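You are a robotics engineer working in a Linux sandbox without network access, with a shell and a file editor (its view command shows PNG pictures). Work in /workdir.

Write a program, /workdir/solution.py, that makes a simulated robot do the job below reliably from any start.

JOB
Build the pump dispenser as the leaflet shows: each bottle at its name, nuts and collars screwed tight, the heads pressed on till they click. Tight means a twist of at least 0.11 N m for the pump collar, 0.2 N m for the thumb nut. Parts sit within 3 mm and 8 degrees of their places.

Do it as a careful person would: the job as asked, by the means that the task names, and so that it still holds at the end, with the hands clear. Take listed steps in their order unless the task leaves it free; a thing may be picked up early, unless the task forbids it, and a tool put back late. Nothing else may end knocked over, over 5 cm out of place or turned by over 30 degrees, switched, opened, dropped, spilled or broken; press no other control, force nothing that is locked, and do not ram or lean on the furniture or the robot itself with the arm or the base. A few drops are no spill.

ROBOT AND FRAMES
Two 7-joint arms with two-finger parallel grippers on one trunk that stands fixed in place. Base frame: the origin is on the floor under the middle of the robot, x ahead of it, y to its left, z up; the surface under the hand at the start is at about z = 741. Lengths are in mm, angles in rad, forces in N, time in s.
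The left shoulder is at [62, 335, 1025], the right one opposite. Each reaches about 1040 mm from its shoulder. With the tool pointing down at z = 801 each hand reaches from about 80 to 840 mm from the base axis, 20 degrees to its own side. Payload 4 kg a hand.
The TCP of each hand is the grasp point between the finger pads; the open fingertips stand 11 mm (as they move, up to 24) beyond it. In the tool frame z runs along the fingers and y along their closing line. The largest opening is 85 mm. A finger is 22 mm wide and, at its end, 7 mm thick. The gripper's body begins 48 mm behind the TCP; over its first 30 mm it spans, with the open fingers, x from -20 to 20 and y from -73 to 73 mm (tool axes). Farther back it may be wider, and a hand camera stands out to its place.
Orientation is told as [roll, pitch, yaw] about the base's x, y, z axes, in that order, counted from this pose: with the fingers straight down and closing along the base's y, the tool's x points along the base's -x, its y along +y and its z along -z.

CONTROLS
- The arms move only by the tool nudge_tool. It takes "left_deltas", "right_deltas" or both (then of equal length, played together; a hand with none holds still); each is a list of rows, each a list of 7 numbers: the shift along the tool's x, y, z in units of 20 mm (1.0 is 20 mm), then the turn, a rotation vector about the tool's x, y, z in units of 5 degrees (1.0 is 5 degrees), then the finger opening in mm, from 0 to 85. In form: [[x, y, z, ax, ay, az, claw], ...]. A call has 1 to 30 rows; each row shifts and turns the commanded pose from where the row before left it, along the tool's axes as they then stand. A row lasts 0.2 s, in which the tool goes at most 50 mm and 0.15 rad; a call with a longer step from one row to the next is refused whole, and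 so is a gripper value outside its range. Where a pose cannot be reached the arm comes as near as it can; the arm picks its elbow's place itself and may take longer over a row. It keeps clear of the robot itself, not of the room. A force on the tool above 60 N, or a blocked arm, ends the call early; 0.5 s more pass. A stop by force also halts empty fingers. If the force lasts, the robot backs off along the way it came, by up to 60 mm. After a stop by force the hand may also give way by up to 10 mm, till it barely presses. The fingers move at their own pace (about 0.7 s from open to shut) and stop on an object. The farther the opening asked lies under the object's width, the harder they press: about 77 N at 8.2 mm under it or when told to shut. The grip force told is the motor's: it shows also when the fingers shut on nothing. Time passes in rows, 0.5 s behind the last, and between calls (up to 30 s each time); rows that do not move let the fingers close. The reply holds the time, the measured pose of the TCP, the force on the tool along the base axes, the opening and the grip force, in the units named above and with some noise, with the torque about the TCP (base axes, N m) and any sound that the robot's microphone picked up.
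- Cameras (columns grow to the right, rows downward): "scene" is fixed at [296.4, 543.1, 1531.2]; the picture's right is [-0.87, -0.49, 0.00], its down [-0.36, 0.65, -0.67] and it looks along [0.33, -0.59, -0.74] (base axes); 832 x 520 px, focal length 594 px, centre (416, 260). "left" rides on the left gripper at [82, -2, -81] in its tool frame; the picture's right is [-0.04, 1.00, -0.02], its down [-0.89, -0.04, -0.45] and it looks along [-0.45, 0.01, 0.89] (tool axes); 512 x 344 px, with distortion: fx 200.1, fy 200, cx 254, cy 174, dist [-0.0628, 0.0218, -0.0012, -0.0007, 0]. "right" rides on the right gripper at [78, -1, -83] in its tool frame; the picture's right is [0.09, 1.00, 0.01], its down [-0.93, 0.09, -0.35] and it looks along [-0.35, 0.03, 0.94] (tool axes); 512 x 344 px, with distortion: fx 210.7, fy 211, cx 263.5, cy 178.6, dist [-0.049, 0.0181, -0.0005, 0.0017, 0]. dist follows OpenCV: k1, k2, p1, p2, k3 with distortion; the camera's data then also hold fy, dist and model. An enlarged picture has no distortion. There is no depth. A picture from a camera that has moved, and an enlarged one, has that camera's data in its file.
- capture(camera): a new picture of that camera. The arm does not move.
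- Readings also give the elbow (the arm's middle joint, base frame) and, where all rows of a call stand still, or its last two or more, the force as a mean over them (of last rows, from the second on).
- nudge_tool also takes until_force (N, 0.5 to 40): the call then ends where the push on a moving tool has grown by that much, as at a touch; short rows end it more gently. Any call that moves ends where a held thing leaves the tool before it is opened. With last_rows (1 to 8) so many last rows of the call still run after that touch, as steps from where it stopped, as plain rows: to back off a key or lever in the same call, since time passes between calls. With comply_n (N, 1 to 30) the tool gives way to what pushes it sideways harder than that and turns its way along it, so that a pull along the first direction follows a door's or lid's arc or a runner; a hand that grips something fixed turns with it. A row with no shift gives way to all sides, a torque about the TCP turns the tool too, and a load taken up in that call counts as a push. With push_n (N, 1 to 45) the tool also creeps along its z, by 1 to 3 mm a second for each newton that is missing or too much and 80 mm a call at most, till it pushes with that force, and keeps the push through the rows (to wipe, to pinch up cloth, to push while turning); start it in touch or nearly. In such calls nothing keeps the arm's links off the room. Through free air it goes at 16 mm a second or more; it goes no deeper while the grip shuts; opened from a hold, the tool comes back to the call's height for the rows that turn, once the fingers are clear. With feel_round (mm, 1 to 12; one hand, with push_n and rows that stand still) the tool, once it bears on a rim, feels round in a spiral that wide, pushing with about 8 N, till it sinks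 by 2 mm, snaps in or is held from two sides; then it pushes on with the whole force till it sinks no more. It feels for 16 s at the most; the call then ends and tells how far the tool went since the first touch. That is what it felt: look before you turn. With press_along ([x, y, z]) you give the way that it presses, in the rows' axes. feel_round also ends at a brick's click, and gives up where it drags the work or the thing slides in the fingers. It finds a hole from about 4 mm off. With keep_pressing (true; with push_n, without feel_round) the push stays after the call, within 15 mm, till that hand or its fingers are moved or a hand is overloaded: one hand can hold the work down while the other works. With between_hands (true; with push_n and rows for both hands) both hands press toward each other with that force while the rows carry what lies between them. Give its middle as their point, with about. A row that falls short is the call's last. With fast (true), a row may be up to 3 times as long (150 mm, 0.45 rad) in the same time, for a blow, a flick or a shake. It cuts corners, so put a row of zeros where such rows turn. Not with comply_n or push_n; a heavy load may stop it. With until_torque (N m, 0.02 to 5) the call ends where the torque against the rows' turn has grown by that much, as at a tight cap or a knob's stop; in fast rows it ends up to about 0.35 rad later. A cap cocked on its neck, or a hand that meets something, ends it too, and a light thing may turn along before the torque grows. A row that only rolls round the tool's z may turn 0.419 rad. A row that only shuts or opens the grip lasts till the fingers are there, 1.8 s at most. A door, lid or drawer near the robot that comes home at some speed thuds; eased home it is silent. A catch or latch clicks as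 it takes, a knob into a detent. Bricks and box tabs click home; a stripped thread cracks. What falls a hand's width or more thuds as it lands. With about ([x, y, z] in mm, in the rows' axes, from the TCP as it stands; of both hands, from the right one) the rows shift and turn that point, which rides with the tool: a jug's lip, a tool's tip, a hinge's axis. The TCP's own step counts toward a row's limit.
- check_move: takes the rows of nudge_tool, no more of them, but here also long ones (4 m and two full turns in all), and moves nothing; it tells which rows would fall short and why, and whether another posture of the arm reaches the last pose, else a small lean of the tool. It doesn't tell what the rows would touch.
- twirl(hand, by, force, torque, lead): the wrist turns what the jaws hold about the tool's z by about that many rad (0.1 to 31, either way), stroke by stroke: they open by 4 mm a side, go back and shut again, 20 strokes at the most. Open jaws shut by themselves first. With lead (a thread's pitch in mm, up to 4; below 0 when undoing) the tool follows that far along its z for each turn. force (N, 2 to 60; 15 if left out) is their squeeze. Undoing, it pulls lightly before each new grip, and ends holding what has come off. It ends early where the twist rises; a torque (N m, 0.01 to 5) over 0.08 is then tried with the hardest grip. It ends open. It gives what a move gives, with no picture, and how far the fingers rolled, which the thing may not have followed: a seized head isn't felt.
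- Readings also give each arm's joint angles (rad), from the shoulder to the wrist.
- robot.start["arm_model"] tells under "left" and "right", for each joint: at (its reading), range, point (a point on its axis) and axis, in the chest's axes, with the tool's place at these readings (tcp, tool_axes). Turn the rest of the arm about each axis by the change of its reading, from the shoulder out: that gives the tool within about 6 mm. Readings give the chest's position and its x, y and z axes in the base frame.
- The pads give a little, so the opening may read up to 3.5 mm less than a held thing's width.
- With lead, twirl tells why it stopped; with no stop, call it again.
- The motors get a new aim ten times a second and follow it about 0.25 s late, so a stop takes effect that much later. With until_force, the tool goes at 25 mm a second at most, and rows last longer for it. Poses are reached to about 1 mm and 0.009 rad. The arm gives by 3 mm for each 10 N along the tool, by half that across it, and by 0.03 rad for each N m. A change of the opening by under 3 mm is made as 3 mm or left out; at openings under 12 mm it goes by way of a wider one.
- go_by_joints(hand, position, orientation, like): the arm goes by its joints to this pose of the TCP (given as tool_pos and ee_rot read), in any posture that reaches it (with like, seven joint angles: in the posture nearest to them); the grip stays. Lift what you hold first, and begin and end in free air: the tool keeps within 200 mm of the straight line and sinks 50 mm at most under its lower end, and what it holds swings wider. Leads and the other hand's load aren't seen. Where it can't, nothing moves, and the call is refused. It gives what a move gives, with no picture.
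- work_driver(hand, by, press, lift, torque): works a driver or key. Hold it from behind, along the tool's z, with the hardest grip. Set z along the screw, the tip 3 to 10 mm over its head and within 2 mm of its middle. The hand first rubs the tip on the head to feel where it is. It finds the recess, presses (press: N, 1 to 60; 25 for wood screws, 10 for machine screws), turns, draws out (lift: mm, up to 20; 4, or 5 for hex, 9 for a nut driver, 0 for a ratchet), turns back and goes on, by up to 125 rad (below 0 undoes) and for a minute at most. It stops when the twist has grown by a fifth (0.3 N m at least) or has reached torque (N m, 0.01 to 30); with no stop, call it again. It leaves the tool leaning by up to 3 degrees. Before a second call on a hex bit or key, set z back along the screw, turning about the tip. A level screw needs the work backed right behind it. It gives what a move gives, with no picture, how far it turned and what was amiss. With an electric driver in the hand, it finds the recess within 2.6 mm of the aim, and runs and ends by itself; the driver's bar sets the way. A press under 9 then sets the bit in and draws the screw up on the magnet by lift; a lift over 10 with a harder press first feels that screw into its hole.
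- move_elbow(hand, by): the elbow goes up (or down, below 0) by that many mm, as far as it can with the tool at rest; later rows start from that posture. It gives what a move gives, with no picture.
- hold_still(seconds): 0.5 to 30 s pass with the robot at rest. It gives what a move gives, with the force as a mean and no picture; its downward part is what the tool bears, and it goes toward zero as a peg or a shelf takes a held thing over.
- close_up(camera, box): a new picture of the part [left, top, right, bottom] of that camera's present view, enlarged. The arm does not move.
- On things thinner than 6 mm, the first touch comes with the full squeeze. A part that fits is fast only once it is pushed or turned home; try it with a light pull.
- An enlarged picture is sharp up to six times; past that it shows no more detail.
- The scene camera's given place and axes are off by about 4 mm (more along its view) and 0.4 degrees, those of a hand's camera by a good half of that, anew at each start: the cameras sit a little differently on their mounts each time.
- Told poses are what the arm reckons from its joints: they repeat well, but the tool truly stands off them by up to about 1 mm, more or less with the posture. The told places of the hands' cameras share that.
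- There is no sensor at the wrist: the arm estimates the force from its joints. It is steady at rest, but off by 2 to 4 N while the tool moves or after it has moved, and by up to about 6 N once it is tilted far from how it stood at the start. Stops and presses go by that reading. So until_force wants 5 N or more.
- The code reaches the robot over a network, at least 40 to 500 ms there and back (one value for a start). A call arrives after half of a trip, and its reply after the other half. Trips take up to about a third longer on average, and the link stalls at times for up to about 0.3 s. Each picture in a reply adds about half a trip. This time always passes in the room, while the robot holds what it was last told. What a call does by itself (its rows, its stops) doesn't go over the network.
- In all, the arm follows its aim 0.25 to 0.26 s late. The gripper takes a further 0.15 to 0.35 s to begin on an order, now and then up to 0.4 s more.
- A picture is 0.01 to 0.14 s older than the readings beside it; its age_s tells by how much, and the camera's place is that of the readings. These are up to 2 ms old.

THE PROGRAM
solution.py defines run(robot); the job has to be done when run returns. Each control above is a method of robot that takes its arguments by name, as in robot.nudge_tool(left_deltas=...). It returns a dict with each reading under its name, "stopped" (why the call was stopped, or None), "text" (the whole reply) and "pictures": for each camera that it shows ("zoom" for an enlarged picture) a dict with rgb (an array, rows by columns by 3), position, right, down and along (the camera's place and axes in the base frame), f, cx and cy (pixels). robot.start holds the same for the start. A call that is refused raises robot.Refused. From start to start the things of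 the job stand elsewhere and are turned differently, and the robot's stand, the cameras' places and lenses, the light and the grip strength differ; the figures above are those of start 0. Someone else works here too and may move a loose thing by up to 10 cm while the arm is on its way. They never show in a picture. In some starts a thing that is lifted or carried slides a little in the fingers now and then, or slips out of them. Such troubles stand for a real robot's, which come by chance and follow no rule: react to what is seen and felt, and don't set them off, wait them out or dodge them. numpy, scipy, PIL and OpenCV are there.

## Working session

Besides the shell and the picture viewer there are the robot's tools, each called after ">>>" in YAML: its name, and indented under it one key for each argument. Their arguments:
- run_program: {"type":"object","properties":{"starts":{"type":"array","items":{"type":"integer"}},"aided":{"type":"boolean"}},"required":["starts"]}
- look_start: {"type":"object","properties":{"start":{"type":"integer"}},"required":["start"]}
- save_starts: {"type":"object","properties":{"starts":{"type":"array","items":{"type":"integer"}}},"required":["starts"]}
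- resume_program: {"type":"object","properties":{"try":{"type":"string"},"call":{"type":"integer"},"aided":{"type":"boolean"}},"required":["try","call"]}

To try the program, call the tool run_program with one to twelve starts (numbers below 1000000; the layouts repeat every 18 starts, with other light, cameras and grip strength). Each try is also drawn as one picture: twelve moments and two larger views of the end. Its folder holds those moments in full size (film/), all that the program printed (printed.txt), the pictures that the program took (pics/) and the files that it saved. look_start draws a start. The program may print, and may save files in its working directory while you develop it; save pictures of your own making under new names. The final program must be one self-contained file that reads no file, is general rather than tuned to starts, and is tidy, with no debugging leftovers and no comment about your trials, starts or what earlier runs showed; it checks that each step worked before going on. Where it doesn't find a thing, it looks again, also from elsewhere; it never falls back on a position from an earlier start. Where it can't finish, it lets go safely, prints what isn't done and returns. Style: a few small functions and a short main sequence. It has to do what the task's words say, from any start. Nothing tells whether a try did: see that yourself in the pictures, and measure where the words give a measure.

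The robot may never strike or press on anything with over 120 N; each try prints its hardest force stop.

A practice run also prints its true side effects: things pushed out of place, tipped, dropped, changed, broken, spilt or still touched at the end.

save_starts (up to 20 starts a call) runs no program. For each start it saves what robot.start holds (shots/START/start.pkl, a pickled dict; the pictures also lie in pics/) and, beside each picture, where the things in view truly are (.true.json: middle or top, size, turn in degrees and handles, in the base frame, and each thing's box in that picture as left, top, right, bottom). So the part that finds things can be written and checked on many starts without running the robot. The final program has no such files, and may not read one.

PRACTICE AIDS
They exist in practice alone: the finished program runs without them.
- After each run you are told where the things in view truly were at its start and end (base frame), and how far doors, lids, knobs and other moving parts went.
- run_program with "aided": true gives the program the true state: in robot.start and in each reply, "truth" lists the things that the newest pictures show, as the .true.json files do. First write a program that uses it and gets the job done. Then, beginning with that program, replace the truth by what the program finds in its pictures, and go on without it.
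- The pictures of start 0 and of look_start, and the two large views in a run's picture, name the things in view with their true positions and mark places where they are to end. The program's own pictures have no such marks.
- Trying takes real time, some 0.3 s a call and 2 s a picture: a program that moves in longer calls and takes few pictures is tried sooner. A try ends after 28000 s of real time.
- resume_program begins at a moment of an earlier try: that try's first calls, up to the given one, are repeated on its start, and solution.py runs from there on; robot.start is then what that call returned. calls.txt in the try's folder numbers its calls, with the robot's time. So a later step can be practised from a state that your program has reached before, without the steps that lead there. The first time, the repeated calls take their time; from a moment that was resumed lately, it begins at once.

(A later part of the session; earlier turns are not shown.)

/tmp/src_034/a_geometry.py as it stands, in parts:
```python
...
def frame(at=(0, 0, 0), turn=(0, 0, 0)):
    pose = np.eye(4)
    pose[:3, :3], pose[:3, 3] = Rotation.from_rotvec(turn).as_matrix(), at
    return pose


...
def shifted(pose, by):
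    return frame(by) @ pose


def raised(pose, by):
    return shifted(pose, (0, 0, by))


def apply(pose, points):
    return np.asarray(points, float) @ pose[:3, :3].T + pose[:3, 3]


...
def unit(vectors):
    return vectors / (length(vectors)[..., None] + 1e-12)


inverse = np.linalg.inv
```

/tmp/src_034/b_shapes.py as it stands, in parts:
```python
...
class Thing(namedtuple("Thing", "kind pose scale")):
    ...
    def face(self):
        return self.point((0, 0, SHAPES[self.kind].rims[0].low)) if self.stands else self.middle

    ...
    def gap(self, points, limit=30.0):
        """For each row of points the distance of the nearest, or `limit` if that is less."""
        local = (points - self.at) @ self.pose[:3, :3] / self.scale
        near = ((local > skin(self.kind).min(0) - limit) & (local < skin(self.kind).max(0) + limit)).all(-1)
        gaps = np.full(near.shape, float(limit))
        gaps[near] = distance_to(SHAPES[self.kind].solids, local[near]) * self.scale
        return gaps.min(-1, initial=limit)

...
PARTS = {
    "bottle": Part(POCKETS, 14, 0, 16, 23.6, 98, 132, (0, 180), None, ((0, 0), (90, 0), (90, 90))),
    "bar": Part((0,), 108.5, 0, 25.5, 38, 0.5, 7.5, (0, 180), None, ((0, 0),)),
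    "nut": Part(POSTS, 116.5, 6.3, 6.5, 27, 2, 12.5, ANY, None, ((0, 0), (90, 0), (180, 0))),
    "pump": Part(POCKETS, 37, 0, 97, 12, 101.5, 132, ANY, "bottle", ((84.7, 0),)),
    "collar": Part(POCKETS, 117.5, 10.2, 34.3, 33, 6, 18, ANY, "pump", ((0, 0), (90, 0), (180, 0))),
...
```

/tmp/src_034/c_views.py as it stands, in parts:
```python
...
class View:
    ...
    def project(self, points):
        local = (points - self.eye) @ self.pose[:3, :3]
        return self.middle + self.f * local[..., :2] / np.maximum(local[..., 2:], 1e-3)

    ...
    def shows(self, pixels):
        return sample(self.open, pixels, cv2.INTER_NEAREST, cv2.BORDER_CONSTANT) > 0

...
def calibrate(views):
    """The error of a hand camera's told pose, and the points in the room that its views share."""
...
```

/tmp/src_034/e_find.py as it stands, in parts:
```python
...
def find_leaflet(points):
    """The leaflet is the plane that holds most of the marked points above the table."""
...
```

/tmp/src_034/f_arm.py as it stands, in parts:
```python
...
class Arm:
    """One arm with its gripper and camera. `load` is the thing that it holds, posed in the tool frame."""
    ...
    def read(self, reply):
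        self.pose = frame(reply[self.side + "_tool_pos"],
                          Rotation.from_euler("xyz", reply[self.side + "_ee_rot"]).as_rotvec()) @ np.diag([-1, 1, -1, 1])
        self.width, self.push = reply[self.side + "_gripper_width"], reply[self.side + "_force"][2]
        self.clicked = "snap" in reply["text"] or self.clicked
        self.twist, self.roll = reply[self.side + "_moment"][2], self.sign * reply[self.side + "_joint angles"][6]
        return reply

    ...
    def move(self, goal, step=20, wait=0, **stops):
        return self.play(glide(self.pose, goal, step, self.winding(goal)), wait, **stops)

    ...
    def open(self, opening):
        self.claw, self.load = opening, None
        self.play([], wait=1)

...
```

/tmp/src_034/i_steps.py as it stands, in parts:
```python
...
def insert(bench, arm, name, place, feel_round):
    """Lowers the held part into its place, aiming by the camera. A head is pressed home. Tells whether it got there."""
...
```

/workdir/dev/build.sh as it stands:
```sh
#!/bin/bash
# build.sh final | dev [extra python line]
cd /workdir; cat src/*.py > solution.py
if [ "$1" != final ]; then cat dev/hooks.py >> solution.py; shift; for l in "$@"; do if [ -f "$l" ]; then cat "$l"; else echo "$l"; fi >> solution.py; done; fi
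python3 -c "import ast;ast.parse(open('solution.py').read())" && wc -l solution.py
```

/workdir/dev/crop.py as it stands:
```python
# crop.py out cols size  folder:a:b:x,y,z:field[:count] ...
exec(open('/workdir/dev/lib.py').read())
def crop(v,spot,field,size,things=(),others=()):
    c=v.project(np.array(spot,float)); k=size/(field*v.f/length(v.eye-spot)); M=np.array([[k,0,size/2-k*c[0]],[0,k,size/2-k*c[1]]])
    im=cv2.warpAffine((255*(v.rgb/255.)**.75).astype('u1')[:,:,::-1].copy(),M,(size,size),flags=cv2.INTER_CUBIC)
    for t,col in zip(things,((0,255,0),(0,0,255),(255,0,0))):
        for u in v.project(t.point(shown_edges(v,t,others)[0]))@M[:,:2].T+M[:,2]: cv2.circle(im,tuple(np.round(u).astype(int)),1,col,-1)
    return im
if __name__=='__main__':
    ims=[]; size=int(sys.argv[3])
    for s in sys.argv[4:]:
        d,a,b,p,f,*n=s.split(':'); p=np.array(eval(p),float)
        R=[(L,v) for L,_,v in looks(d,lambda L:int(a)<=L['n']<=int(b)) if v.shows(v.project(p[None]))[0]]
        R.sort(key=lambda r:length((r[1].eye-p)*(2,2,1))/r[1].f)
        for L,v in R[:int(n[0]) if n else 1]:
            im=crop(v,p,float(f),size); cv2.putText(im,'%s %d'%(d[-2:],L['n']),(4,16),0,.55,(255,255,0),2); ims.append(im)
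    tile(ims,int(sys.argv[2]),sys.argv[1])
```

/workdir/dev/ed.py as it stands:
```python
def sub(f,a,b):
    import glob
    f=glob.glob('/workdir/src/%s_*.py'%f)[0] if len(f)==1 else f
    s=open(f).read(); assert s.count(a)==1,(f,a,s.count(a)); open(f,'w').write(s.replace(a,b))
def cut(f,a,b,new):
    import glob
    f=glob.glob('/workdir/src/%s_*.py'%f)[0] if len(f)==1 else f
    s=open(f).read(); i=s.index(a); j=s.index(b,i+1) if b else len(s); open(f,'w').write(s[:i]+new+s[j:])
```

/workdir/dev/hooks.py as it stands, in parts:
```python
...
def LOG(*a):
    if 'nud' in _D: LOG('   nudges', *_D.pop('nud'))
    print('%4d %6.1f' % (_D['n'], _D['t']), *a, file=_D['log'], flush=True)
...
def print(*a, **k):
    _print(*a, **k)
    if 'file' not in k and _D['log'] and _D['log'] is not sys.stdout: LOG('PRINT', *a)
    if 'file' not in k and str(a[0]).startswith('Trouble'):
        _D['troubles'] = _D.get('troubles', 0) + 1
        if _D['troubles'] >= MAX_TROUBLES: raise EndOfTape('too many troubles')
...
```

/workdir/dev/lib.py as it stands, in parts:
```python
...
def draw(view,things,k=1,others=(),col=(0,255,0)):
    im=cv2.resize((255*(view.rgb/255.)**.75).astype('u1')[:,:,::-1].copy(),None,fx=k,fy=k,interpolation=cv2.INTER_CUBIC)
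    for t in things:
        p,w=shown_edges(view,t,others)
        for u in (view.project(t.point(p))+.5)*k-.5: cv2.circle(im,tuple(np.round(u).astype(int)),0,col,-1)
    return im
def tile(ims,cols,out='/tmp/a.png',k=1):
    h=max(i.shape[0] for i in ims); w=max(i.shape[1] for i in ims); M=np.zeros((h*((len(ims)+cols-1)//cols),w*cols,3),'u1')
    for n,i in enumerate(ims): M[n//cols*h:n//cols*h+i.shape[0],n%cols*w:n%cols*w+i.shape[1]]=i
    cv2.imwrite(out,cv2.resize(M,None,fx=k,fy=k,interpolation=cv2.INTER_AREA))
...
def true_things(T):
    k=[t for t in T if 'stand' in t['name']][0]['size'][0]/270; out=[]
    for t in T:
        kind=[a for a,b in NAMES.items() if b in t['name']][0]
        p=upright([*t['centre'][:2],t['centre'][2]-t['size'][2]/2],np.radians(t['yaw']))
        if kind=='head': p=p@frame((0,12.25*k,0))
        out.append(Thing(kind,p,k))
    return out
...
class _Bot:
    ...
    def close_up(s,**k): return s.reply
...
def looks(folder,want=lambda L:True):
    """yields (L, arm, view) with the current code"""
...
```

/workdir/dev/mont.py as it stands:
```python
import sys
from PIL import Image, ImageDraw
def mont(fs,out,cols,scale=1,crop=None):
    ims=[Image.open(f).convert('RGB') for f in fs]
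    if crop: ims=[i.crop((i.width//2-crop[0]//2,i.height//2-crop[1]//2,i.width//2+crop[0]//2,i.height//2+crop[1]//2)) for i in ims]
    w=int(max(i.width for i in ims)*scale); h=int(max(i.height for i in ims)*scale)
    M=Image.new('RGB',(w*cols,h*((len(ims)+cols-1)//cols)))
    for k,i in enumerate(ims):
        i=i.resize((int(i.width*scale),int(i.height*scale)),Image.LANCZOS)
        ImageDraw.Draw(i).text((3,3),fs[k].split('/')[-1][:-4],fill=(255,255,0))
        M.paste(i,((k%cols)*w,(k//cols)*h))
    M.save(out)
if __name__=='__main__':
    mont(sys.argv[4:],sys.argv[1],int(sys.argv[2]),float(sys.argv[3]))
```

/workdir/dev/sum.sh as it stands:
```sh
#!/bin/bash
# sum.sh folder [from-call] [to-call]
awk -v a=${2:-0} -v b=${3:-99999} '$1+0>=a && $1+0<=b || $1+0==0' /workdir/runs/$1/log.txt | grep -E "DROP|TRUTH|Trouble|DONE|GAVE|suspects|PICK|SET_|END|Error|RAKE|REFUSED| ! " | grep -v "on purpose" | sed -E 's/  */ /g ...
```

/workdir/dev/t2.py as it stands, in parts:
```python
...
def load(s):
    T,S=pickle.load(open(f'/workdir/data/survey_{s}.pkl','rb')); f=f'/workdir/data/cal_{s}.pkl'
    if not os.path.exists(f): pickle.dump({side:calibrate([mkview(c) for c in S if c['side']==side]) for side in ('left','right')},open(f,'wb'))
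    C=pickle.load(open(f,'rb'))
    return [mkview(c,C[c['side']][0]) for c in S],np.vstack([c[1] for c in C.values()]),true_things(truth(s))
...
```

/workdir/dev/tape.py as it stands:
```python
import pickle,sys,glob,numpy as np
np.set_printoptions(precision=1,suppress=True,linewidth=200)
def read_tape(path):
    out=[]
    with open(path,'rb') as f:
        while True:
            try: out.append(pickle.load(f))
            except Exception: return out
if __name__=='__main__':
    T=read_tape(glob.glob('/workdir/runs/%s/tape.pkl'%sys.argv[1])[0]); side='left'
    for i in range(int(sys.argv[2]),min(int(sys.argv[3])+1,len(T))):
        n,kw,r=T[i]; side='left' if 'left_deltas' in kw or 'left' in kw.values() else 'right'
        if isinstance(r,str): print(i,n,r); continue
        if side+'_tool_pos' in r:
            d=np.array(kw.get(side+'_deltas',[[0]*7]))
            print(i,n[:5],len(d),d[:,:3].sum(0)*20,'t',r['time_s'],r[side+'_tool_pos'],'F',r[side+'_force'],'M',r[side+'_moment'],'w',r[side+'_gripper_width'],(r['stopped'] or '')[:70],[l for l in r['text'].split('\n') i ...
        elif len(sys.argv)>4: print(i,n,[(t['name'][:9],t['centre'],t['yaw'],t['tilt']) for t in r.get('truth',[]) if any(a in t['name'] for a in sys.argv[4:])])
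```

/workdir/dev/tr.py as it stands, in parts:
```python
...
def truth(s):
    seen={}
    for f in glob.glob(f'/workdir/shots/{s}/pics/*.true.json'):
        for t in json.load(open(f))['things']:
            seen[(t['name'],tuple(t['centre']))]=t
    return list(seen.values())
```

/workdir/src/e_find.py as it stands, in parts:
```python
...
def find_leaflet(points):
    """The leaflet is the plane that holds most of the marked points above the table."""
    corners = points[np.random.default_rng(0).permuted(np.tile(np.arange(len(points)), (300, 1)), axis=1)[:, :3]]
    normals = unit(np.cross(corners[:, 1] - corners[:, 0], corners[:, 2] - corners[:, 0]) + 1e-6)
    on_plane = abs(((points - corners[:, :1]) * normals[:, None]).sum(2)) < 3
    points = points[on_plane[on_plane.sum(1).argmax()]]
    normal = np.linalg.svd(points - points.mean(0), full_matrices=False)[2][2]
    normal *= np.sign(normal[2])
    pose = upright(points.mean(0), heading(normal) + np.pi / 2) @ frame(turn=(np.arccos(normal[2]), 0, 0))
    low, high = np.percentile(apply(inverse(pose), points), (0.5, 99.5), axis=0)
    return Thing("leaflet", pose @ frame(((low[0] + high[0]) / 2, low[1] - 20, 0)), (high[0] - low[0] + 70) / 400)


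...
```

```bash
cd /workdir; ls runs | tail -4; dev/sum.sh 034_start14 | head -70; echo; head -60 runs/034_start17/log.txt | sed -E 's/  */ /g' | grep -E "pump|Trouble|SURVEY" | cut -c1-260
```

```text
033_start7
033_start9
034_start14
034_start17
42 PICK_UP head 1 right side120 tilt0
51 SET_DOWN right
73 PICK_UP bottle 1 left side45 tilt22
89 PICK_UP bottle 2 left side60 tilt22
107 PICK_UP bottle 3 left side75 tilt22
127 PICK_UP bar 1 right side0 tilt0
147 PICK_UP nut 1 left side-15 tilt0
210 PICK_UP nut 2 right side-15 tilt7
272 PICK_UP pump 1 right side-165 tilt15
292 PICK_UP pump 2 right side-30 tilt7
311 PICK_UP pump 3 right side-120 tilt7
330 PICK_UP collar 1 left side-15 tilt7
377 PICK_UP collar 2 right side0 tilt0
426 TRUTH thumb nut [660, -215, 849] yaw 5.0 tilt 0
427 PICK_UP collar 3 right side0 tilt15
480 PICK_UP head 1 right side120 tilt0
509 TRUTH dispenser stand [628, -117, 805] yaw -77 tilt 6
509 TRUTH shampoo bottle [616, -63, 821] yaw -78 tilt 6
509 TRUTH pump [616, -65, 844] yaw -121 tilt 6
509 TRUTH conditioner bottle [628, -118, 814] yaw -77 tilt 6
509 TRUTH pump [628, -121, 837] yaw -81 tilt 6
509 TRUTH locking bar [629, -122, 851] yaw -77 tilt 6
509 TRUTH pump collar [617, -68, 872] yaw -28 tilt 6
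509 TRUTH pump collar [629, -124, 865] yaw 45 tilt 6
509 TRUTH pump collar [642, -178, 859] yaw 56 tilt 6
509 TRUTH thumb nut [605, -17, 873] yaw -32 tilt 6
510 PRINT Trouble: the bar 1 is not where it was
512 ! nudge_tool stopped in row 13 (right hand): the held thing left the tool; the commanded pose is now the measured one ['heard: thud, thud']
512 PRINT Trouble: the head is no longer held
517 TRUTH dispenser stand [556, -163, 793] yaw -83 tilt 0
517 TRUTH shampoo bottle [549, -107, 802] yaw -82 tilt 0
517 TRUTH pump [549, -108, 825] yaw -127 tilt 0
517 TRUTH conditioner bottle [556, -162, 802] yaw -83 tilt 0
517 TRUTH pump [556, -162, 825] yaw -123 tilt 0
517 TRUTH body wash bottle [563, -219, 802] yaw -83 tilt 0
517 TRUTH pump [563, -218, 825] yaw -36 tilt 0
517 TRUTH locking bar [556, -163, 839] yaw -83 tilt 0
517 TRUTH pump collar [549, -107, 853] yaw -34 tilt 0
517 TRUTH pump head [684, -481, 740] yaw -93 tilt 85
517 TRUTH pump collar [556, -162, 853] yaw 39 tilt 0
517 TRUTH pump head [586, -312, 740] yaw -99 tilt 0
517 TRUTH pump collar [563, -219, 853] yaw 50 tilt 0
517 TRUTH thumb nut [542, -54, 849] yaw -35 tilt 0
517 TRUTH thumb nut [570, -271, 849] yaw 7.0 tilt 0
552 suspects 48s head@[ 597 -313 731] y-98 l0.0 0.57 | head@[ 597 -313 731] y-98 l0.0 0.54 
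558 suspects 47s head@[ 597 -313 731] y-97 l0.0 0.66 | head@[ 597 -313 731] y-99 l0.0 0.64 
558 suspects 56s head@[558 25 739] y80 l85 0.34 | head@[544 37 731] y70 l0.0 0.32 
565 suspects 38s head@[527 -46 741. ] y-82 l86 0.65 | head@[528 -46 739] y-82 l86 0.64 
565 PICK_UP head 1 right side105 tilt-22
568 PRINT Trouble: there is no clear way for the hand
569 PICK_UP head 1 right side105 tilt-22
571 PRINT Trouble: there is no clear way for the hand
572 PICK_UP head 1 right side105 tilt-22
574 PRINT Trouble: there is no clear way for the hand
575 PICK_UP head 1 right side105 tilt-22
577 PRINT Trouble: there is no clear way for the hand
577 END real 2294

 2 6.8 SURVEY left
 23 49.9 SURVEY right
 42 87.3 find pump top@[ 562.9 -283.4 760. ] y169.7 l0.0 0.20 | pump top@[699.2 371.5 760. ] y-103.8 l0.0 0.19 | pump top@[571.9 -29.1 760. ] y113.1 l0.0 0.18 | pump top@[ 873. -205.4 760. ] y-122.5 l0.0 0.16 |
 42 87.3 PRINT Trouble: not to be seen: pump 1, pump 2, pump 3
 44 119.8 SURVEY left
 65 160.6 SURVEY right
 84 198.2 find pump top@[ 865.8 -185. 758.9] y-150.6 l0.0 0.67 | pump top@[ 867.1 -140.3 758.9] y-47.0 l0.0 0.64 | pump top@[698.2 371.3 758.9] y-28.3 l0.0 0.31 | pump top@[589.6 474.6 758.9] y18.8 l0.0 0.22 |
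 84 198.2 PRINT Trouble: not to be seen: pump 3
 86 230.5 SURVEY left
 107 270.8 SURVEY right
 126 308.5 find pump top@[ 866.8 -140.6 759.4] y-178.7 l0.0 0.66 | pump top@[868. -95.9 759.4] y-9.4 l0.0 0.65 | pump top@[ 865.6 -185.4 759.4] y112.8 l0.0 0.64 | pump top@[698.5 371.6 759.4] y28.2 l0.0 0.24 |
```

View /workdir/runs/034_start14/film.png

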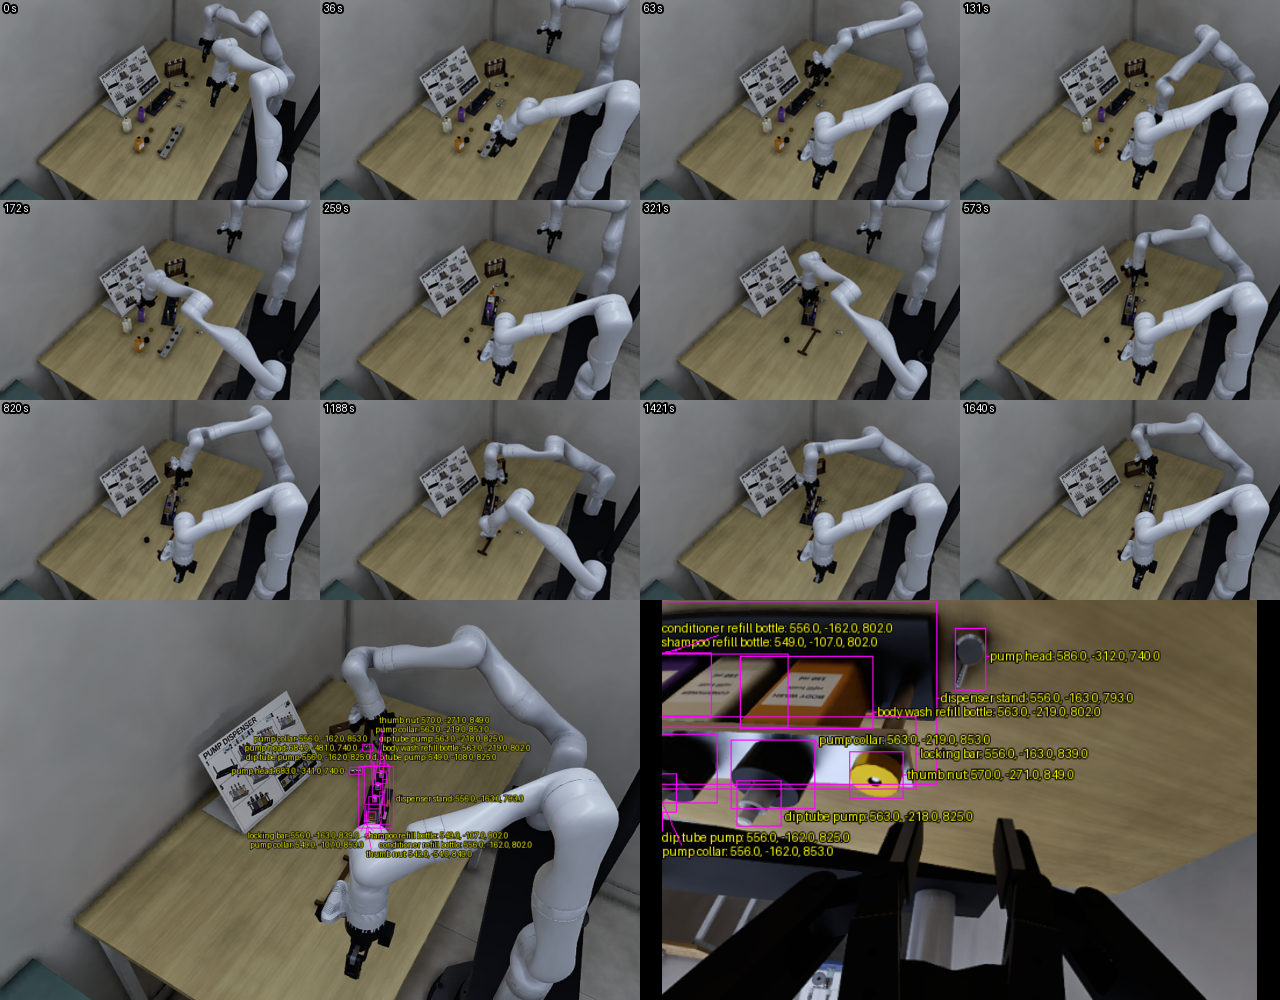

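```bash
cd /workdir; awk '$1+0>=478 && $1+0<=516' runs/034_start14/log.txt | grep -v TRUTH | sed -E 's/  */ /g' | cut -c1-330; python3 dev/tape.py 034_start14 488 514 | cut -c1-220
```

```text
 479 1386.5 nudges [-5 z770.0 F13] [-3 z770.1 F8] [-3 z770.1 F4]
 479 1386.5 see bar@[ 647.5 -108.4 834. ] y94.8 l0.0 moved [-1.3 0.2 0. ] -1.3 share 0.76
 480 1386.5 see collar@[ 652.9 -164.8 844.5] y19.8 l0.0 moved [ 0.7 -0.2 0. ] 0.0 share 0.84
 480 1386.5 FIT_PART head 1 head -60
 480 1386.5 PICK_UP head 1 right side120 tilt0
 483 1394.5 see head@[440.3 0.2 731.9] y-89.4 l0.0 moved [0.3 0.2 0. ] 0.6 share 0.73
 485 1398.0 feel False off [ 0.2 -0. -0.3] push 0.5
 486 1399.6 shut 21.1 at [440.7 0.3 758. ] roll 0.3
 488 1401.4 INSERT right head 1 -60 False
 490 1404.4 hand head shift [-0.8 0.3 -0.1] turn [-0. 0.3 -0. ] share 0.60
 490 1404.4 hand head shift [-3.9 0.2 4. ] turn [ 0. -1. -0.] share 0.79
 490 1404.4 true in tool [-10.3 -6.7 9.1] yaw -122 tilt 1
 491 1404.4 see bar@[ 647.6 -109.5 834. ] y94.9 l0.0 moved [-0.6 -0.9 0. ] 0.1 share 0.69
 492 1404.4 see collar@[643. -53.6 844.6] y-25.1 l0.0 moved [ 0.3 -0.3 0. ] 0.0 share 0.68
 496 1411.1 feel True off [1.2 1.1 7. ] push 0.9
 507 1423.0 nudges [+4 z908.7 F5] [+4 z908.4 F9] [+4 z908.4 F13] [+4 z907.9 F17] [+4 z905.7 F20] [+4 z905.6 F26] [-6 z905.7 F17] [-4 z905.8 F12] [-3 z905.9 F8] [-3 z906.0 F5]
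 507 1423.0 INSERT right head 1 -60 True
 509 1424.8 hand head shift [-0.3 -0.1 0.3] turn [-0. 0.2 0. ] share 0.69
 509 1424.8 hand head shift [-2.3 -0.1 3.1] turn [-0. -1. 0.] share 0.82
 509 1424.8 true in tool [-10.5 -6.1 9.5] yaw -122 tilt 1
 510 1424.8 see bar@[ 639.7 -117.9 834. ] y93.2 l0.0 moved [-8.1 -8.1 0. ] -1.7 share 0.28
 510 1424.8 PRINT Trouble: the bar 1 is not where it was
 510 1424.8 WITHDRAW
 511 1427.8 FIT_PART head 1 head -60
 511 1427.8 SURVEY left
 512 1430.8 ! nudge_tool stopped in row 13 (right hand): the held thing left the tool; the commanded pose is now the measured one ['heard: thud, thud']
 512 1430.8 PRINT Trouble: the head is no longer held
 512 1430.8 WITHDRAW
 514 1434.4 FIT_PART head 1 head -60
 514 1434.4 SURVEY left
488 nudge 2 [ -0.    0.1 -17.8] t 1401.4 [440.4, -0.1, 775.7] F [0.5, -1.5, 0.3] M [0.12, 0.09, -0.18] w 21.1  
489 nudge 12 [ 111.6  155.  -145.8] t 1404.4 [617.2, -70.6, 922.2] F [-0.3, 0.5, -0.7] M [-0.09, -0.22, -0.14] w 21.1  
493 nudge 6 [31.9  0.6  5.2] t 1407.0 [644.0, -53.4, 916.3] F [-0.4, -0.7, 0.2] M [0.04, -0.08, -0.09] w 21.1  
494 nudge 3 [ 0.1 -0.5 -0.7] t 1408.2 [643.5, -52.6, 917.4] F [-0.3, -0.5, -0.7] M [0.03, -0.08, -0.05] w 21.1  
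495 nudge 3 [0.  0.4 0.4] t 1409.3 [643.8, -53.7, 916.2] F [-0.5, 0.1, -0.3] M [0.01, -0.1, -0.02] w 21.1  
496 nudge 4 [ 0.5 -0.7 14. ] t 1411.1 [644.9, -51.8, 909.2] F [-0.7, -0.4, 0.9] M [0.01, -0.19, 0.03] w 21.1 stopped in row 4 (right hand): the force on the tool changed by as muc 
497 nudge 3 [-0. -0.  4.] t 1412.3 [644.2, -52.3, 908.7] F [0.3, -0.7, 5.1] M [0.08, -0.03, -0.08] w 21.1  
498 nudge 2 [-0. -0.  4.] t 1413.3 [644.9, -51.8, 908.4] F [-0.6, -1.4, 9.3] M [0.07, -0.08, -0.07] w 21.1  
499 nudge 2 [-0. -0.  4.] t 1414.2 [645.6, -51.8, 908.4] F [-1.4, -1.4, 12.9] M [0.1, -0.05, -0.14] w 21.1  
500 nudge 3 [-0. -0.  4.] t 1415.4 [646.0, -51.9, 907.9] F [-1.7, -1.2, 17.2] M [0.08, -0.08, -0.07] w 21.1  
501 nudge 3 [-0. -0.  4.] t 1416.7 [646.1, -51.6, 905.7] F [-2.3, -1.5, 20.4] M [0.01, -0.01, 0.0] w 21.1  
502 nudge 2 [-0.1 -0.   4. ] t 1417.7 [646.1, -51.3, 905.6] F [-3.0, -2.2, 25.5] M [0.0, -0.01, 0.02] w 21.1  
503 nudge 3 [ 0.1  0.  -6.4] t 1418.9 [646.2, -51.4, 905.7] F [-1.6, -0.8, 17.2] M [-0.05, -0.02, 0.04] w 21.1  
504 nudge 3 [ 0.1  0.  -4.3] t 1420.0 [645.7, -51.8, 905.8] F [-0.4, -0.1, 12.2] M [-0.03, -0.04, 0.01] w 21.1  
505 nudge 2 [ 0.  0. -3.] t 1421.0 [645.3, -51.5, 905.9] F [0.4, 0.0, 8.5] M [-0.1, -0.12, 0.0] w 21.1  
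506 nudge 2 [ 0.  0. -3.] t 1422.0 [645.1, -51.6, 906.0] F [0.2, 0.0, 5.0] M [-0.06, -0.1, -0.06] w 21.1  
507 nudge 2 [ -1.8   0.3 -16. ] t 1423.0 [642.2, -54.6, 912.1] F [0.5, 0.1, -11.6] M [0.09, 0.03, -0.18] w 21.1  
508 nudge 6 [-29.9  -0.6  -9.5] t 1424.8 [618.2, -70.8, 925.4] F [0.1, -0.7, -12.7] M [0.05, -0.11, -0.18] w 21.1  
511 nudge 5 [ -0.4   0.3 -43. ] t 1427.8 [618.2, -70.7, 970.6] F [-0.6, -0.7, -16.6] M [0.09, -0.15, -0.11] w 21.1  
512 nudge 15 [-332.5  313.8  -56.1] t 1430.8 [429.7, -423.3, 1022.4] F [-0.2, -0.2, -0.1] M [0.0, -0.06, -0.17] w 0.0 stopped in row 13 (right hand): the held thing left the tool; the comm ['heard: thud, thud']
513 nudge 1 [0. 0. 0.] t 1433.0 [430.3, -423.0, 1019.8] F [0.0, -0.8, 0.3] M [0.14, -0.11, -0.02] w 36.8  
514 nudge 4 [  0.3  -0.1 -35. ] t 1434.4 [429.4, -423.2, 1055.0] F [-1.3, 0.0, -0.6] M [-0.09, -0.21, -0.18] w 36.8  
```

```bash
cd /workdir && ls runs/034_start14/dbg | awk -F_ '$1+0>478' | paste -sd' '; python3 dev/mont.py /tmp/a.png 3 0.55 $(ls runs/034_start14/dbg/* | awk -F'dbg/' '{split($2,a,"_"); if (a[1]+0>480 && a[1]+0<515) print}')
```

```text
0479_see_bar.jpg 0480_see_collar.jpg 0483_see_head.jpg 0490_hand_head.jpg 0490_slid_head.jpg 0491_see_bar.jpg 0492_see_collar.jpg 0509_hand_head.jpg 0509_slid_head.jpg 0510_see_bar.jpg 0565_see_head.jpg 0568_see_head.jpg 0571_see_head.jpg 0574_see_head.jpg 0577_see_head.jpg
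```

View /tmp/a.png

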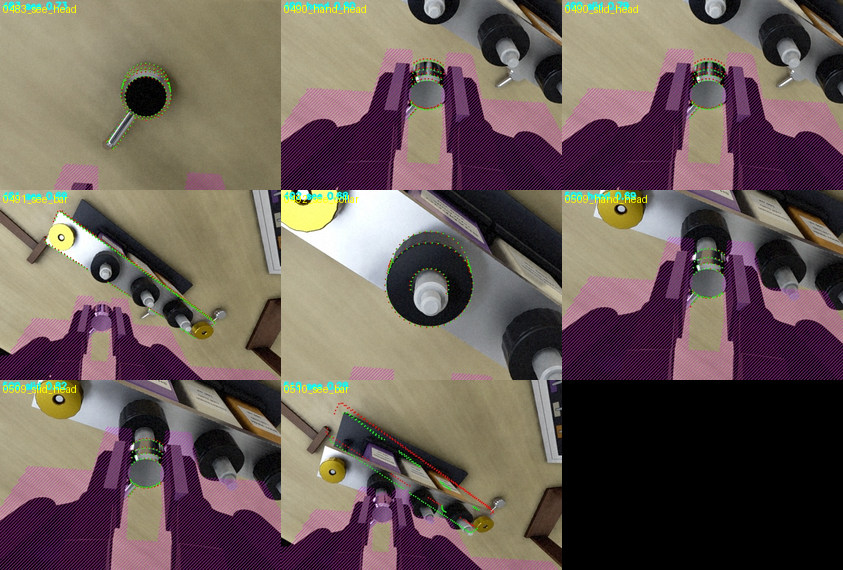

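```bash
cd /workdir
for d in 029_start1 029_start4 032_start6 034_start14 034_start17; do echo == $d; awk '/INSERT .* head/{p=1} /FIT_PART|PARK|SET_DOWN/{p=0} p' runs/$d/log.txt | grep -E "feel|nudges|heard|round|true in" | sed -E 's/  */ /g; s/^ ?([0-9]+) [0-9.]+/\1/; s/\[-[0-9].*//' | cut -c1-250 | { [ $d = 032_start6 ] && tail -4 || head -22; }; done
```

```text
== 029_start1
503 true in tool 
509 feel True off [ 0.1 -0.5 11.1] push -0.4
510 round ['the left tool went since the first touch: [7.3, -1.2, -1.9]']
513 true in tool 
519 feel True off [ 0.8 0.1 11.6] push 0.9
520 round ['the left tool went since the first touch: [7.7, 2.5, -1.8]']
524 nudges 
524 true in tool 
530 feel True off [ 0.5 -0.4 11.8] push 0.2
531 round ['the left tool went since the first touch: [0.0, -0.1, -1.1]']
534 true in tool 
540 feel True off 
541 round ['the left tool went since the first touch: [5.5, 2.8, -2.1]']
545 nudges 
545 true in tool 
551 feel True off [ 0.7 -0.1 12.1] push 1.1
552 round ['the left tool went since the first touch: [1.4, -7.4, -1.6]']
555 true in tool 
561 feel True off 
562 round ['the left tool went since the first touch: [5.3, 2.6, -2.3]']
564 nudges 
567 true in tool 
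== 029_start4
504 true in tool 
510 feel False off [ 0.8 -0.8 4.2] push 5.7
512 nudges [+4 z939.3 F9]
512 ! nudge_tool None ['heard: snap']
517 nudges [+4 z934.7 F9 SNAP] 
527 true in tool 
533 feel True off [0.9 0.5 9.8] push -2.4
534 round ['the right tool went since the first touch: [0.1, 1.5, -4.8]']
534 ! nudge_tool stopped in row 2 (right hand): it sank and bears again, or is held from two sides; the commanded pose is now the measured one ['heard: snap']
545 nudges [+4 z936.2 F2] [+4 z935.7 F6] [+4 z935.5 F10] [+4 z935.4 F14] [+4 z935.3 F18] [+4 z935.4 F23] [+4 z935.4 F27] [+4 z935.2 F32] [+4 z935.2 F37] [+4 z935.1 F42]
546 ! nudge_tool None ['heard: pop']
548 true in tool 
554 feel True off [ 0.7 -0. 10.4] push -1.2
555 round ['the right tool went since the first touch: [1.7, 2.1, -5.0]']
558 nudges [+4 z939.1 F2] [+4 z937.8 F5]
558 ! nudge_tool None ['heard: snap']
562 nudges [+4 z935.9 F7 SNAP]
573 true in tool 
579 feel False off [0.5 0.7 3.2] push 3.4
581 nudges [+4 z938.1 F6]
581 ! nudge_tool None ['heard: snap']
585 nudges [+4 z934.0 F5 SNAP]
== 032_start6
1309 feel False off 
1312 nudges [+4 z927.1 F9] [+4 z926.0 F13]
1312 ! nudge_tool None ['heard: snap']
1318 nudges [+4 z922.0 F13 SNAP] 
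== 034_start14
490 true in tool 
496 feel True off [1.2 1.1 7. ] push 0.9
507 nudges [+4 z908.7 F5] [+4 z908.4 F9] [+4 z908.4 F13] [+4 z907.9 F17] [+4 z905.7 F20] [+4 z905.6 F26] 
509 true in tool 
== 034_start17
570 true in tool 
576 feel False off [0.9 0.6 5.2] push 4.1
579 nudges [+4 z920.4 F7] [+4 z919.6 F11]
579 ! nudge_tool None ['heard: snap']
585 nudges [+4 z915.8 F13 SNAP] 
611 true in tool 
615 feel False off [1.2 0.1 3.5] push 3.9
616 ! nudge_tool None ['heard: snap']
620 nudges [+4 z916.5 F4 SNAP]
631 true in tool 
637 feel False off [0.7 0.5 5.8] push 7.8
639 nudges [+4 z923.2 F10]
639 ! nudge_tool None ['heard: snap']
644 nudges [+4 z918.8 F10 SNAP] 
```

```bash
cd /workdir && python3 - <<'E'
import sys; sys.path.insert(0,'/workdir/dev')
from tape import *
T=read_tape('runs/034_start14/tape.pkl')
for i in (490,492,509,510):
    print(i,[(t['name'][:12],t['centre'],t['size'],t['tilt']) for t in T[i][2]['truth'] if ('head' in t['name'] or 'dip' in t['name'] or 'collar' in t['name']) and abs(t['centre'][1]+60)<20])
print(T[501][2]['text'][-300:]); print(T[509][2]['truth'][0])
E
```

```text
490 [('dip tube pum', [644.0, -53.0, 825.0], [21.0, 21.0, 118.0], 0), ('pump collar', [643.0, -53.0, 853.0], [31.0, 31.0, 20.0], 0), ('pump head', [605.0, -71.0, 903.0], [22.0, 45.0, 15.0], 1)]
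492 [('dip tube pum', [644.0, -53.0, 825.0], [21.0, 21.0, 118.0], 0), ('pump collar', [643.0, -53.0, 853.0], [31.0, 31.0, 20.0], 0), ('pump head', [605.0, -71.0, 903.0], [22.0, 45.0, 15.0], 1)]
509 [('dip tube pum', [616.0, -65.0, 844.0], [21.0, 21.0, 118.0], 6), ('pump collar', [617.0, -68.0, 872.0], [31.0, 31.0, 20.0], 6), ('pump head', [606.0, -72.0, 906.0], [22.0, 45.0, 15.0], 1)]
510 [('dip tube pum', [616.0, -65.0, 844.0], [21.0, 21.0, 118.0], 6), ('pump collar', [617.0, -68.0, 872.0], [31.0, 31.0, 20.0], 6), ('pump head', [606.0, -72.0, 906.0], [22.0, 45.0, 15.0], 1)]
ight_grip_force: 92.0
right_joint angles: [0.386, 0.935, -0.157, 0.84, 0.131, 1.36, 0.108]
right_elbow: [374.9, -207.9, 1275.0]
right joints allow a turn about the tool's z of: [3.491, -3.142]
chest position: [-0.5, -0.1, 1024.7]
chest axes: [[1.0, 0.0, 0.0005], [0.0, 1.0, 0.0], [-0.0005, 0.0, 1.0]]
{'name': 'dispenser stand', 'centre': [628.0, -117.0, 805.0], 'size': [254.0, 80.0, 122.0], 'yaw': -77.0, 'tilt': 6, 'foot_top_z': [731.0, 880.0]}
```

```bash
cd /workdir && cat > /tmp/p.py <<'E'
__name__='x'; exec(open('/workdir/dev/crop.py').read())
R=list(looks('034_start17',lambda L:L['n']<=130)); TH=R[-1][0]['things']
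P=np.array([[868,-95,875.],[867,-140,875],[866,-185,875]])
ims=[]
for L,a,v in R[:18]:
    px=v.project(P); s=v.shows(px)
    if s.any(): print(L['n'],a.side,px.round().tolist(),s,(unit(v.eye-P)[:,2]**4).round(3),[round(float(TH['leaflet'].gap(np.linspace(p,v.eye,40)[1:]))) for p in P]); ims.append(draw(v,[]))
print(TH['leaflet'].at,TH['leaflet'].scale)
tile(ims[:8],4,'/tmp/a.png',.62)
import glob
pts=[]
for n in sorted(int(p.split('/')[-2]) for p in glob.glob('/workdir/shots/*/start.pkl')):
    for t in true_things(truth(n)):
        if t.kind in PARTS: pts.append((n,t.kind,*t.face.round()))
pickle.dump(pts,open('/tmp/pts.pkl','wb'))
A=np.array([p[2:] for p in pts]); print(A.min(0),A.max(0))
W=sum(v.shows(v.project(A))*unit(v.eye-A)[:,2]**4 for L,a,v in R[:18]); N=sum(v.shows(v.project(A))*1 for L,a,v in R[:18])
for i in np.argsort(W)[:22]: print(pts[i][:2],A[i],'%.2f'%W[i],N[i])
E
python3 /tmp/p.py
```

```text
9 left [[270.0, 21.0], [296.0, 7.0], [322.0, -7.0]] [ True  True False] [0.3 0.2 0.2] [30, 30, 30]
11 left [[368.0, 80.0], [397.0, 72.0], [426.0, 64.0]] [ True  True  True] [0.3 0.2 0.2] [30, 30, 30]
13 left [[470.0, 67.0], [500.0, 62.0], [530.0, 58.0]] [ True  True False] [0.1 0.1 0.1] [30, 30, 30]
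30 right [[359.0, 55.0], [394.0, 70.0], [430.0, 86.0]] [ True  True  True] [0.3 0.3 0.3] [30, 30, 30]
32 right [[261.0, 106.0], [299.0, 113.0], [337.0, 121.0]] [ True  True  True] [0.7 0.6 0.6] [30, 30, 30]
34 right [[131.0, 89.0], [169.0, 93.0], [208.0, 97.0]] [ True  True  True] [0.4 0.5 0.6] [30, 30, 30]
36 right [[-52.0, 54.0], [-9.0, 50.0], [34.0, 47.0]] [False False  True] [0.1 0.1 0.2] [30, 30, 30]
42 right [[68.0, 291.0], [51.0, 264.0], [32.0, 232.0]] [False  True  True] [0.1 0.1 0.1] [30, 30, 30]
[809.5 238.6 748.6] 1.1663486219039152
[ 428. -499.  745.] [899. 476. 872.]
(900005, 'pump') [ 729. -421.  843.] 1.03 2
(23, 'pump') [ 729. -421.  843.] 1.03 2
(41, 'pump') [ 729. -421.  843.] 1.03 2
(5, 'pump') [ 729. -421.  843.] 1.03 2
(16, 'pump') [ 723. -404.  855.] 1.05 2
(20, 'pump') [ 713. -388.  856.] 1.15 3
(1802, 'pump') [ 713. -388.  856.] 1.15 3
(38, 'pump') [ 713. -388.  856.] 1.15 3
(2, 'pump') [ 713. -388.  856.] 1.15 3
(14, 'pump') [ 718. -499.  836.] 1.16 3
(14, 'pump') [ 749. -467.  836.] 1.28 3
(17, 'bottle') [589. 476. 860.] 1.29 3
(22, 'pump') [ 769. -425.  863.] 1.31 3
(40, 'pump') [ 769. -425.  863.] 1.31 3
(4, 'pump') [ 769. -425.  863.] 1.31 3
(15, 'pump') [ 744. -458.  841.] 1.33 3
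(14, 'pump') [ 780. -434.  836.] 1.34 3
(21, 'pump') [ 767. -419.  853.] 1.39 3
(39, 'pump') [ 767. -419.  853.] 1.39 3
(3, 'pump') [ 767. -419.  853.] 1.39 3
(1802, 'pump') [ 726. -438.  856.] 1.43 3
(20, 'pump') [ 726. -438.  856.] 1.43 3
```

View /tmp/a.png

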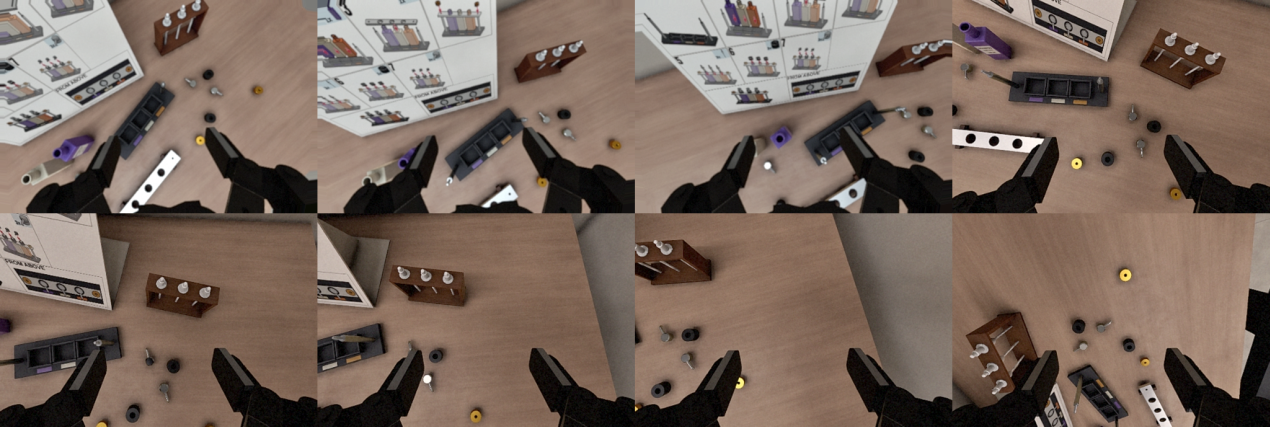

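```bash
cd /workdir && cat > dev/lf.py <<'E'
__name__='x'; exec(open('/workdir/dev/crop.py').read())
import os
for d,a,b in [('034_start17',0,42),('034_start17',43,84),('034_start17',85,126),('034_start14',0,42)]+[(d,0,38) for d in ('032_start6','032_start9','030_start5','030_start7','029_start1','029_start4','027_start2')]:
    f='/tmp/marks_%s_%d.pkl'%(d,a)
    if not os.path.exists(f):
        R=list(looks(d,lambda L:a<=L['n']<=b and not L['args'])); marks=np.vstack([calibrate([v for L,ar,v in R if ar.side==s])[1] for s in('left','right')])
        table=read_tape(f'/workdir/runs/{d}/looks.pkl')[-1]['table']; pickle.dump(marks[marks[:,2]>table+15],open(f,'wb'))
    P=pickle.load(open(f,'rb')); lf=find_leaflet(P); q=apply(inverse(lf.pose),P); q=q[abs(q[:,2])<3]
    print(d,a,lf.at,'%.2f'%lf.scale,len(q),'x',np.percentile(q[:,0],(0,.5,2,5,95,98,99.5,100)).round(),'y',np.percentile(q[:,1],(0,2,98,100)).round())
E
python3 dev/lf.py
```

```text
034_start17 0 [810.6 148.3 750.8] 1.55 508 x [-297. -276. -258. -243.   76.  103.  276.  335.] y [ 14.  27. 241. 258.]
034_start17 43 [808.3 170.2 745.9] 1.51 555 x [-275. -266. -251. -226.   82.  124.  266.  311.] y [ 20.  30. 233. 245.]
034_start17 85 [809.5 238.6 748.6] 1.17 552 x [-219. -198. -181. -153.  166.  192.  198.  400.] y [ 17.  30. 255. 264.]
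034_start14 0 [ 855.1 -126.7  731.6] 1.11 619 x [-188. -187. -155. -129.  164.  186.  187.  316.] y [ 17.  25. 215. 243.]
032_start6 0 [853.4 -17.  737.1] 1.21 516 x [-232. -209. -189. -156.  199.  205.  206.  262.] y [ 16.  22. 202. 236.]
032_start9 0 [ 825.7 -102.6  751.2] 1.14 391 x [-204. -194. -181. -162.  149.  190.  194.  195.] y [ 16.  21. 189. 208.]
030_start5 0 [ 866.  -147.8  734. ] 1.08 731 x [-185. -181. -160. -139.  118.  173.  181.  182.] y [ 15.  25. 209. 235.]
030_start7 0 [860.9 -44.1 740.4] 1.17 463 x [-201. -199. -185. -182.  193.  196.  199.  200.] y [ 12.  21. 159. 179.]
029_start1 0 [ 860.4 -101.   744.1] 1.08 584 x [-186. -181. -163. -148.  138.  178.  181.  197.] y [ 18.  25. 205. 230.]
029_start4 0 [819.5 -24.9 747.7] 1.08 457 x [-183. -180. -179. -168.  175.  179.  180.  181.] y [ 18.  23. 203. 212.]
027_start2 0 [799.7 -21.7 745.8] 1.19 597 x [-209. -204. -190. -167.  186.  194.  204.  207.] y [  7.  21. 236. 259.]
```

```bash
cd /workdir && python3 - <<'E'
exec(open('/workdir/dev/ed.py').read())
sub('e','''    low, high = np.percentile(apply(inverse(pose), points), (0.5, 99.5), axis=0)
''','''    flat = np.array(sorted(apply(inverse(pose), points).tolist()))
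    patch = max(np.split(flat, np.flatnonzero(np.diff(flat[:, 0]) > 35) + 1), key=len)
    low, high = np.percentile(patch, (0.3, 99.7), axis=0)
''')
E
python3 dev/lf.py | cut -c1-60
python3 dev/tape.py 029_start4 544 547 | cut -c1-200
cat > dev/x_jam.py <<'E'
def _run(robot):
    arm = Arm.__new__(Arm); arm.robot, arm.side, arm.sign, arm.shoulder, arm.claw, arm.load, arm.clicked = robot, 'right', -1, np.array([60, -330, 1025]), 0, None, False
    arm.read(robot.start)
    def show(label, r): LOG(label, r['right_tool_pos'], r['right_ee_rot'], r['right_force'], r['right_moment'], r['right_gripper_width'])
    show('start', robot.start)
    for step in PLAN:
        if step[0] == 'down': r = arm.move(raised(arm.pose, -step[1]), 4, wait=1)
        if step[0] == 'turn': r = arm.move(arm.pose @ frame((0, 0, 24), np.radians(step[1])) @ frame((0, 0, -24)), 4, wait=1)
        if step[0] == 'shift': r = arm.move(shifted(arm.pose, step[1]), 4, wait=1)
        show(step, r)
    r = robot.close_up(camera='right', box=[150, 100, 380, 260])
    LOG([(t['name'], t['centre'], t['tilt'], t['foot_top_z']) for t in r['truth'] if abs(t['centre'][1] + 55) < 20])
E
cp -r src /tmp/src_035; dev/build.sh dev dev/x_jam.py "PLAN=[('down',4)]*4"
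```

```text
034_start17 0 [810.6 237.7 749.5] 1.15 508 x [-208. -186. -1
034_start17 43 [808.7 240.9 745.8] 1.17 555 x [-204. -195. -
034_start17 85 [809.5 243.3 748.4] 1.17 552 x [-215. -194. -
034_start14 0 [ 855.2 -126.2  731.5] 1.11 619 x [-188. -186.
032_start6 0 [853.5 -15.6 737.1] 1.21 516 x [-231. -208. -18
032_start9 0 [ 825.5 -102.3  750.8] 1.15 391 x [-204. -194. 
030_start5 0 [ 864.7 -147.7  731.9] 1.08 731 x [-185. -181. 
030_start7 0 [860.7 -44.1 740. ] 1.17 463 x [-201. -199. -18
029_start1 0 [ 860.2 -100.4  743.7] 1.08 584 x [-185. -180. 
029_start4 0 [819.4 -24.4 747.5] 1.08 457 x [-182. -180. -17
027_start2 0 [799.4 -22.  745.3] 1.19 597 x [-209. -204. -19
544 nudge 2 [-0.6 -0.   4. ] t 1741.0 [677.7, -30.3, 935.1] F [-6.1, -5.2, 41.5] M [-0.15, 0.17, 0.26] w 24.1  
545 nudge 3 [-0.6 -0.   4. ] t 1743.0 [677.9, -31.0, 935.5] F [-0.4, -1.4, -0.1] M [-0.15, 0.1, 0.26] w 24.1 stopped in row 3 (right hand): the arm was blocked; the commanded pose 
546 nudge 5 [  6.    0.2 -42.6] t 1744.9 [678.6, -29.9, 976.8] F [1.2, 0.4, -2.0] M [-0.17, -0.04, 0.28] w 24.1  ['heard: pop']
547 nudge 7 [-40.1   2.   17.4] t 1747.2 [642.4, -40.9, 954.6] F [-0.3, 0.5, -0.6] M [-0.16, -0.4, 0.12] w 24.1  
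1754 solution.py
```

>>> resume_program:
  try: "034_start14"
  call: 502
  aided: true

```text
start 14: the program ran to its end; ended at 1422 s after 5 calls; force stops 0; side effects: pd head0 is still touched; picture: runs/035_start14/film.png
truly, at the start (base frame, mm): dispenser stand middle [738.0, -151.0, 793.0], turned -102.0 degrees; shampoo refill bottle middle [788.0, 33.0, 788.0], turned -79.0 degrees; dip tube pump middle [780.0, -434.0, 802.0], turned -149.0 degrees; conditioner refill bottle middle [834.0, 139.0, 788.0], turned -91.0 degrees; dip tube pump middle [749.0, -467.0, 802.0], turned -121.0 degrees; body wash refill bottle middle [709.0, 240.0, 788.0], turned -112.0 degrees; dip tube pump middle [718.0, -499.0, 802.0], turned -35.0 degrees; locking bar middle [557.0, 123.0, 748.0], turned -96.0 degrees; pump collar middle [696.0, 170.0, 742.0], turned -123.0 degrees; pump head middle [609.0, -162.0, 740.0], turned -101.0 degrees; pump collar middle [630.0, -373.0, 742.0], turned -95.0 degrees; pump head middle [598.0, -215.0, 740.0], turned -100.0 degrees; pump collar middle [665.0, -463.0, 742.0], turned -84.0 degrees; pump head middle [683.0, -341.0, 740.0], turned -81.0 degrees; thumb nut middle [703.0, 90.0, 739.0], turned -112.0 degrees; thumb nut middle [613.0, -466.0, 739.0], turned -101.0 degrees
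truly, at the end (base frame, mm): dispenser stand middle [648.0, -109.0, 793.0], turned -85.0 degrees; shampoo refill bottle middle [645.0, -52.0, 801.0], turned -85.0 degrees; dip tube pump middle [645.0, -51.0, 824.0], turned -123.0 degrees; conditioner refill bottle middle [649.0, -108.0, 802.0], turned -85.0 degrees; dip tube pump middle [648.0, -109.0, 825.0], turned -89.0 degrees; body wash refill bottle middle [653.0, -165.0, 802.0], turned -85.0 degrees; dip tube pump middle [654.0, -165.0, 825.0], turned -22.0 degrees; locking bar middle [648.0, -109.0, 838.0], turned -85.0 degrees; pump collar middle [645.0, -52.0, 853.0], turned -36.0 degrees; pump head middle [635.0, -52.0, 883.0], turned -87.0 degrees; pump collar middle [649.0, -108.0, 853.0], turned 37.0 degrees; pump head middle [595.0, -215.0, 740.0], turned -99.0 degrees; pump collar middle [653.0, -165.0, 853.0], turned 48.0 degrees; pump head middle [683.0, -341.0, 740.0], turned -81.0 degrees; thumb nut middle [639.0, 0.0, 849.0], turned -40.0 degrees; thumb nut middle [658.0, -218.0, 849.0], turned 4.0 degrees
```

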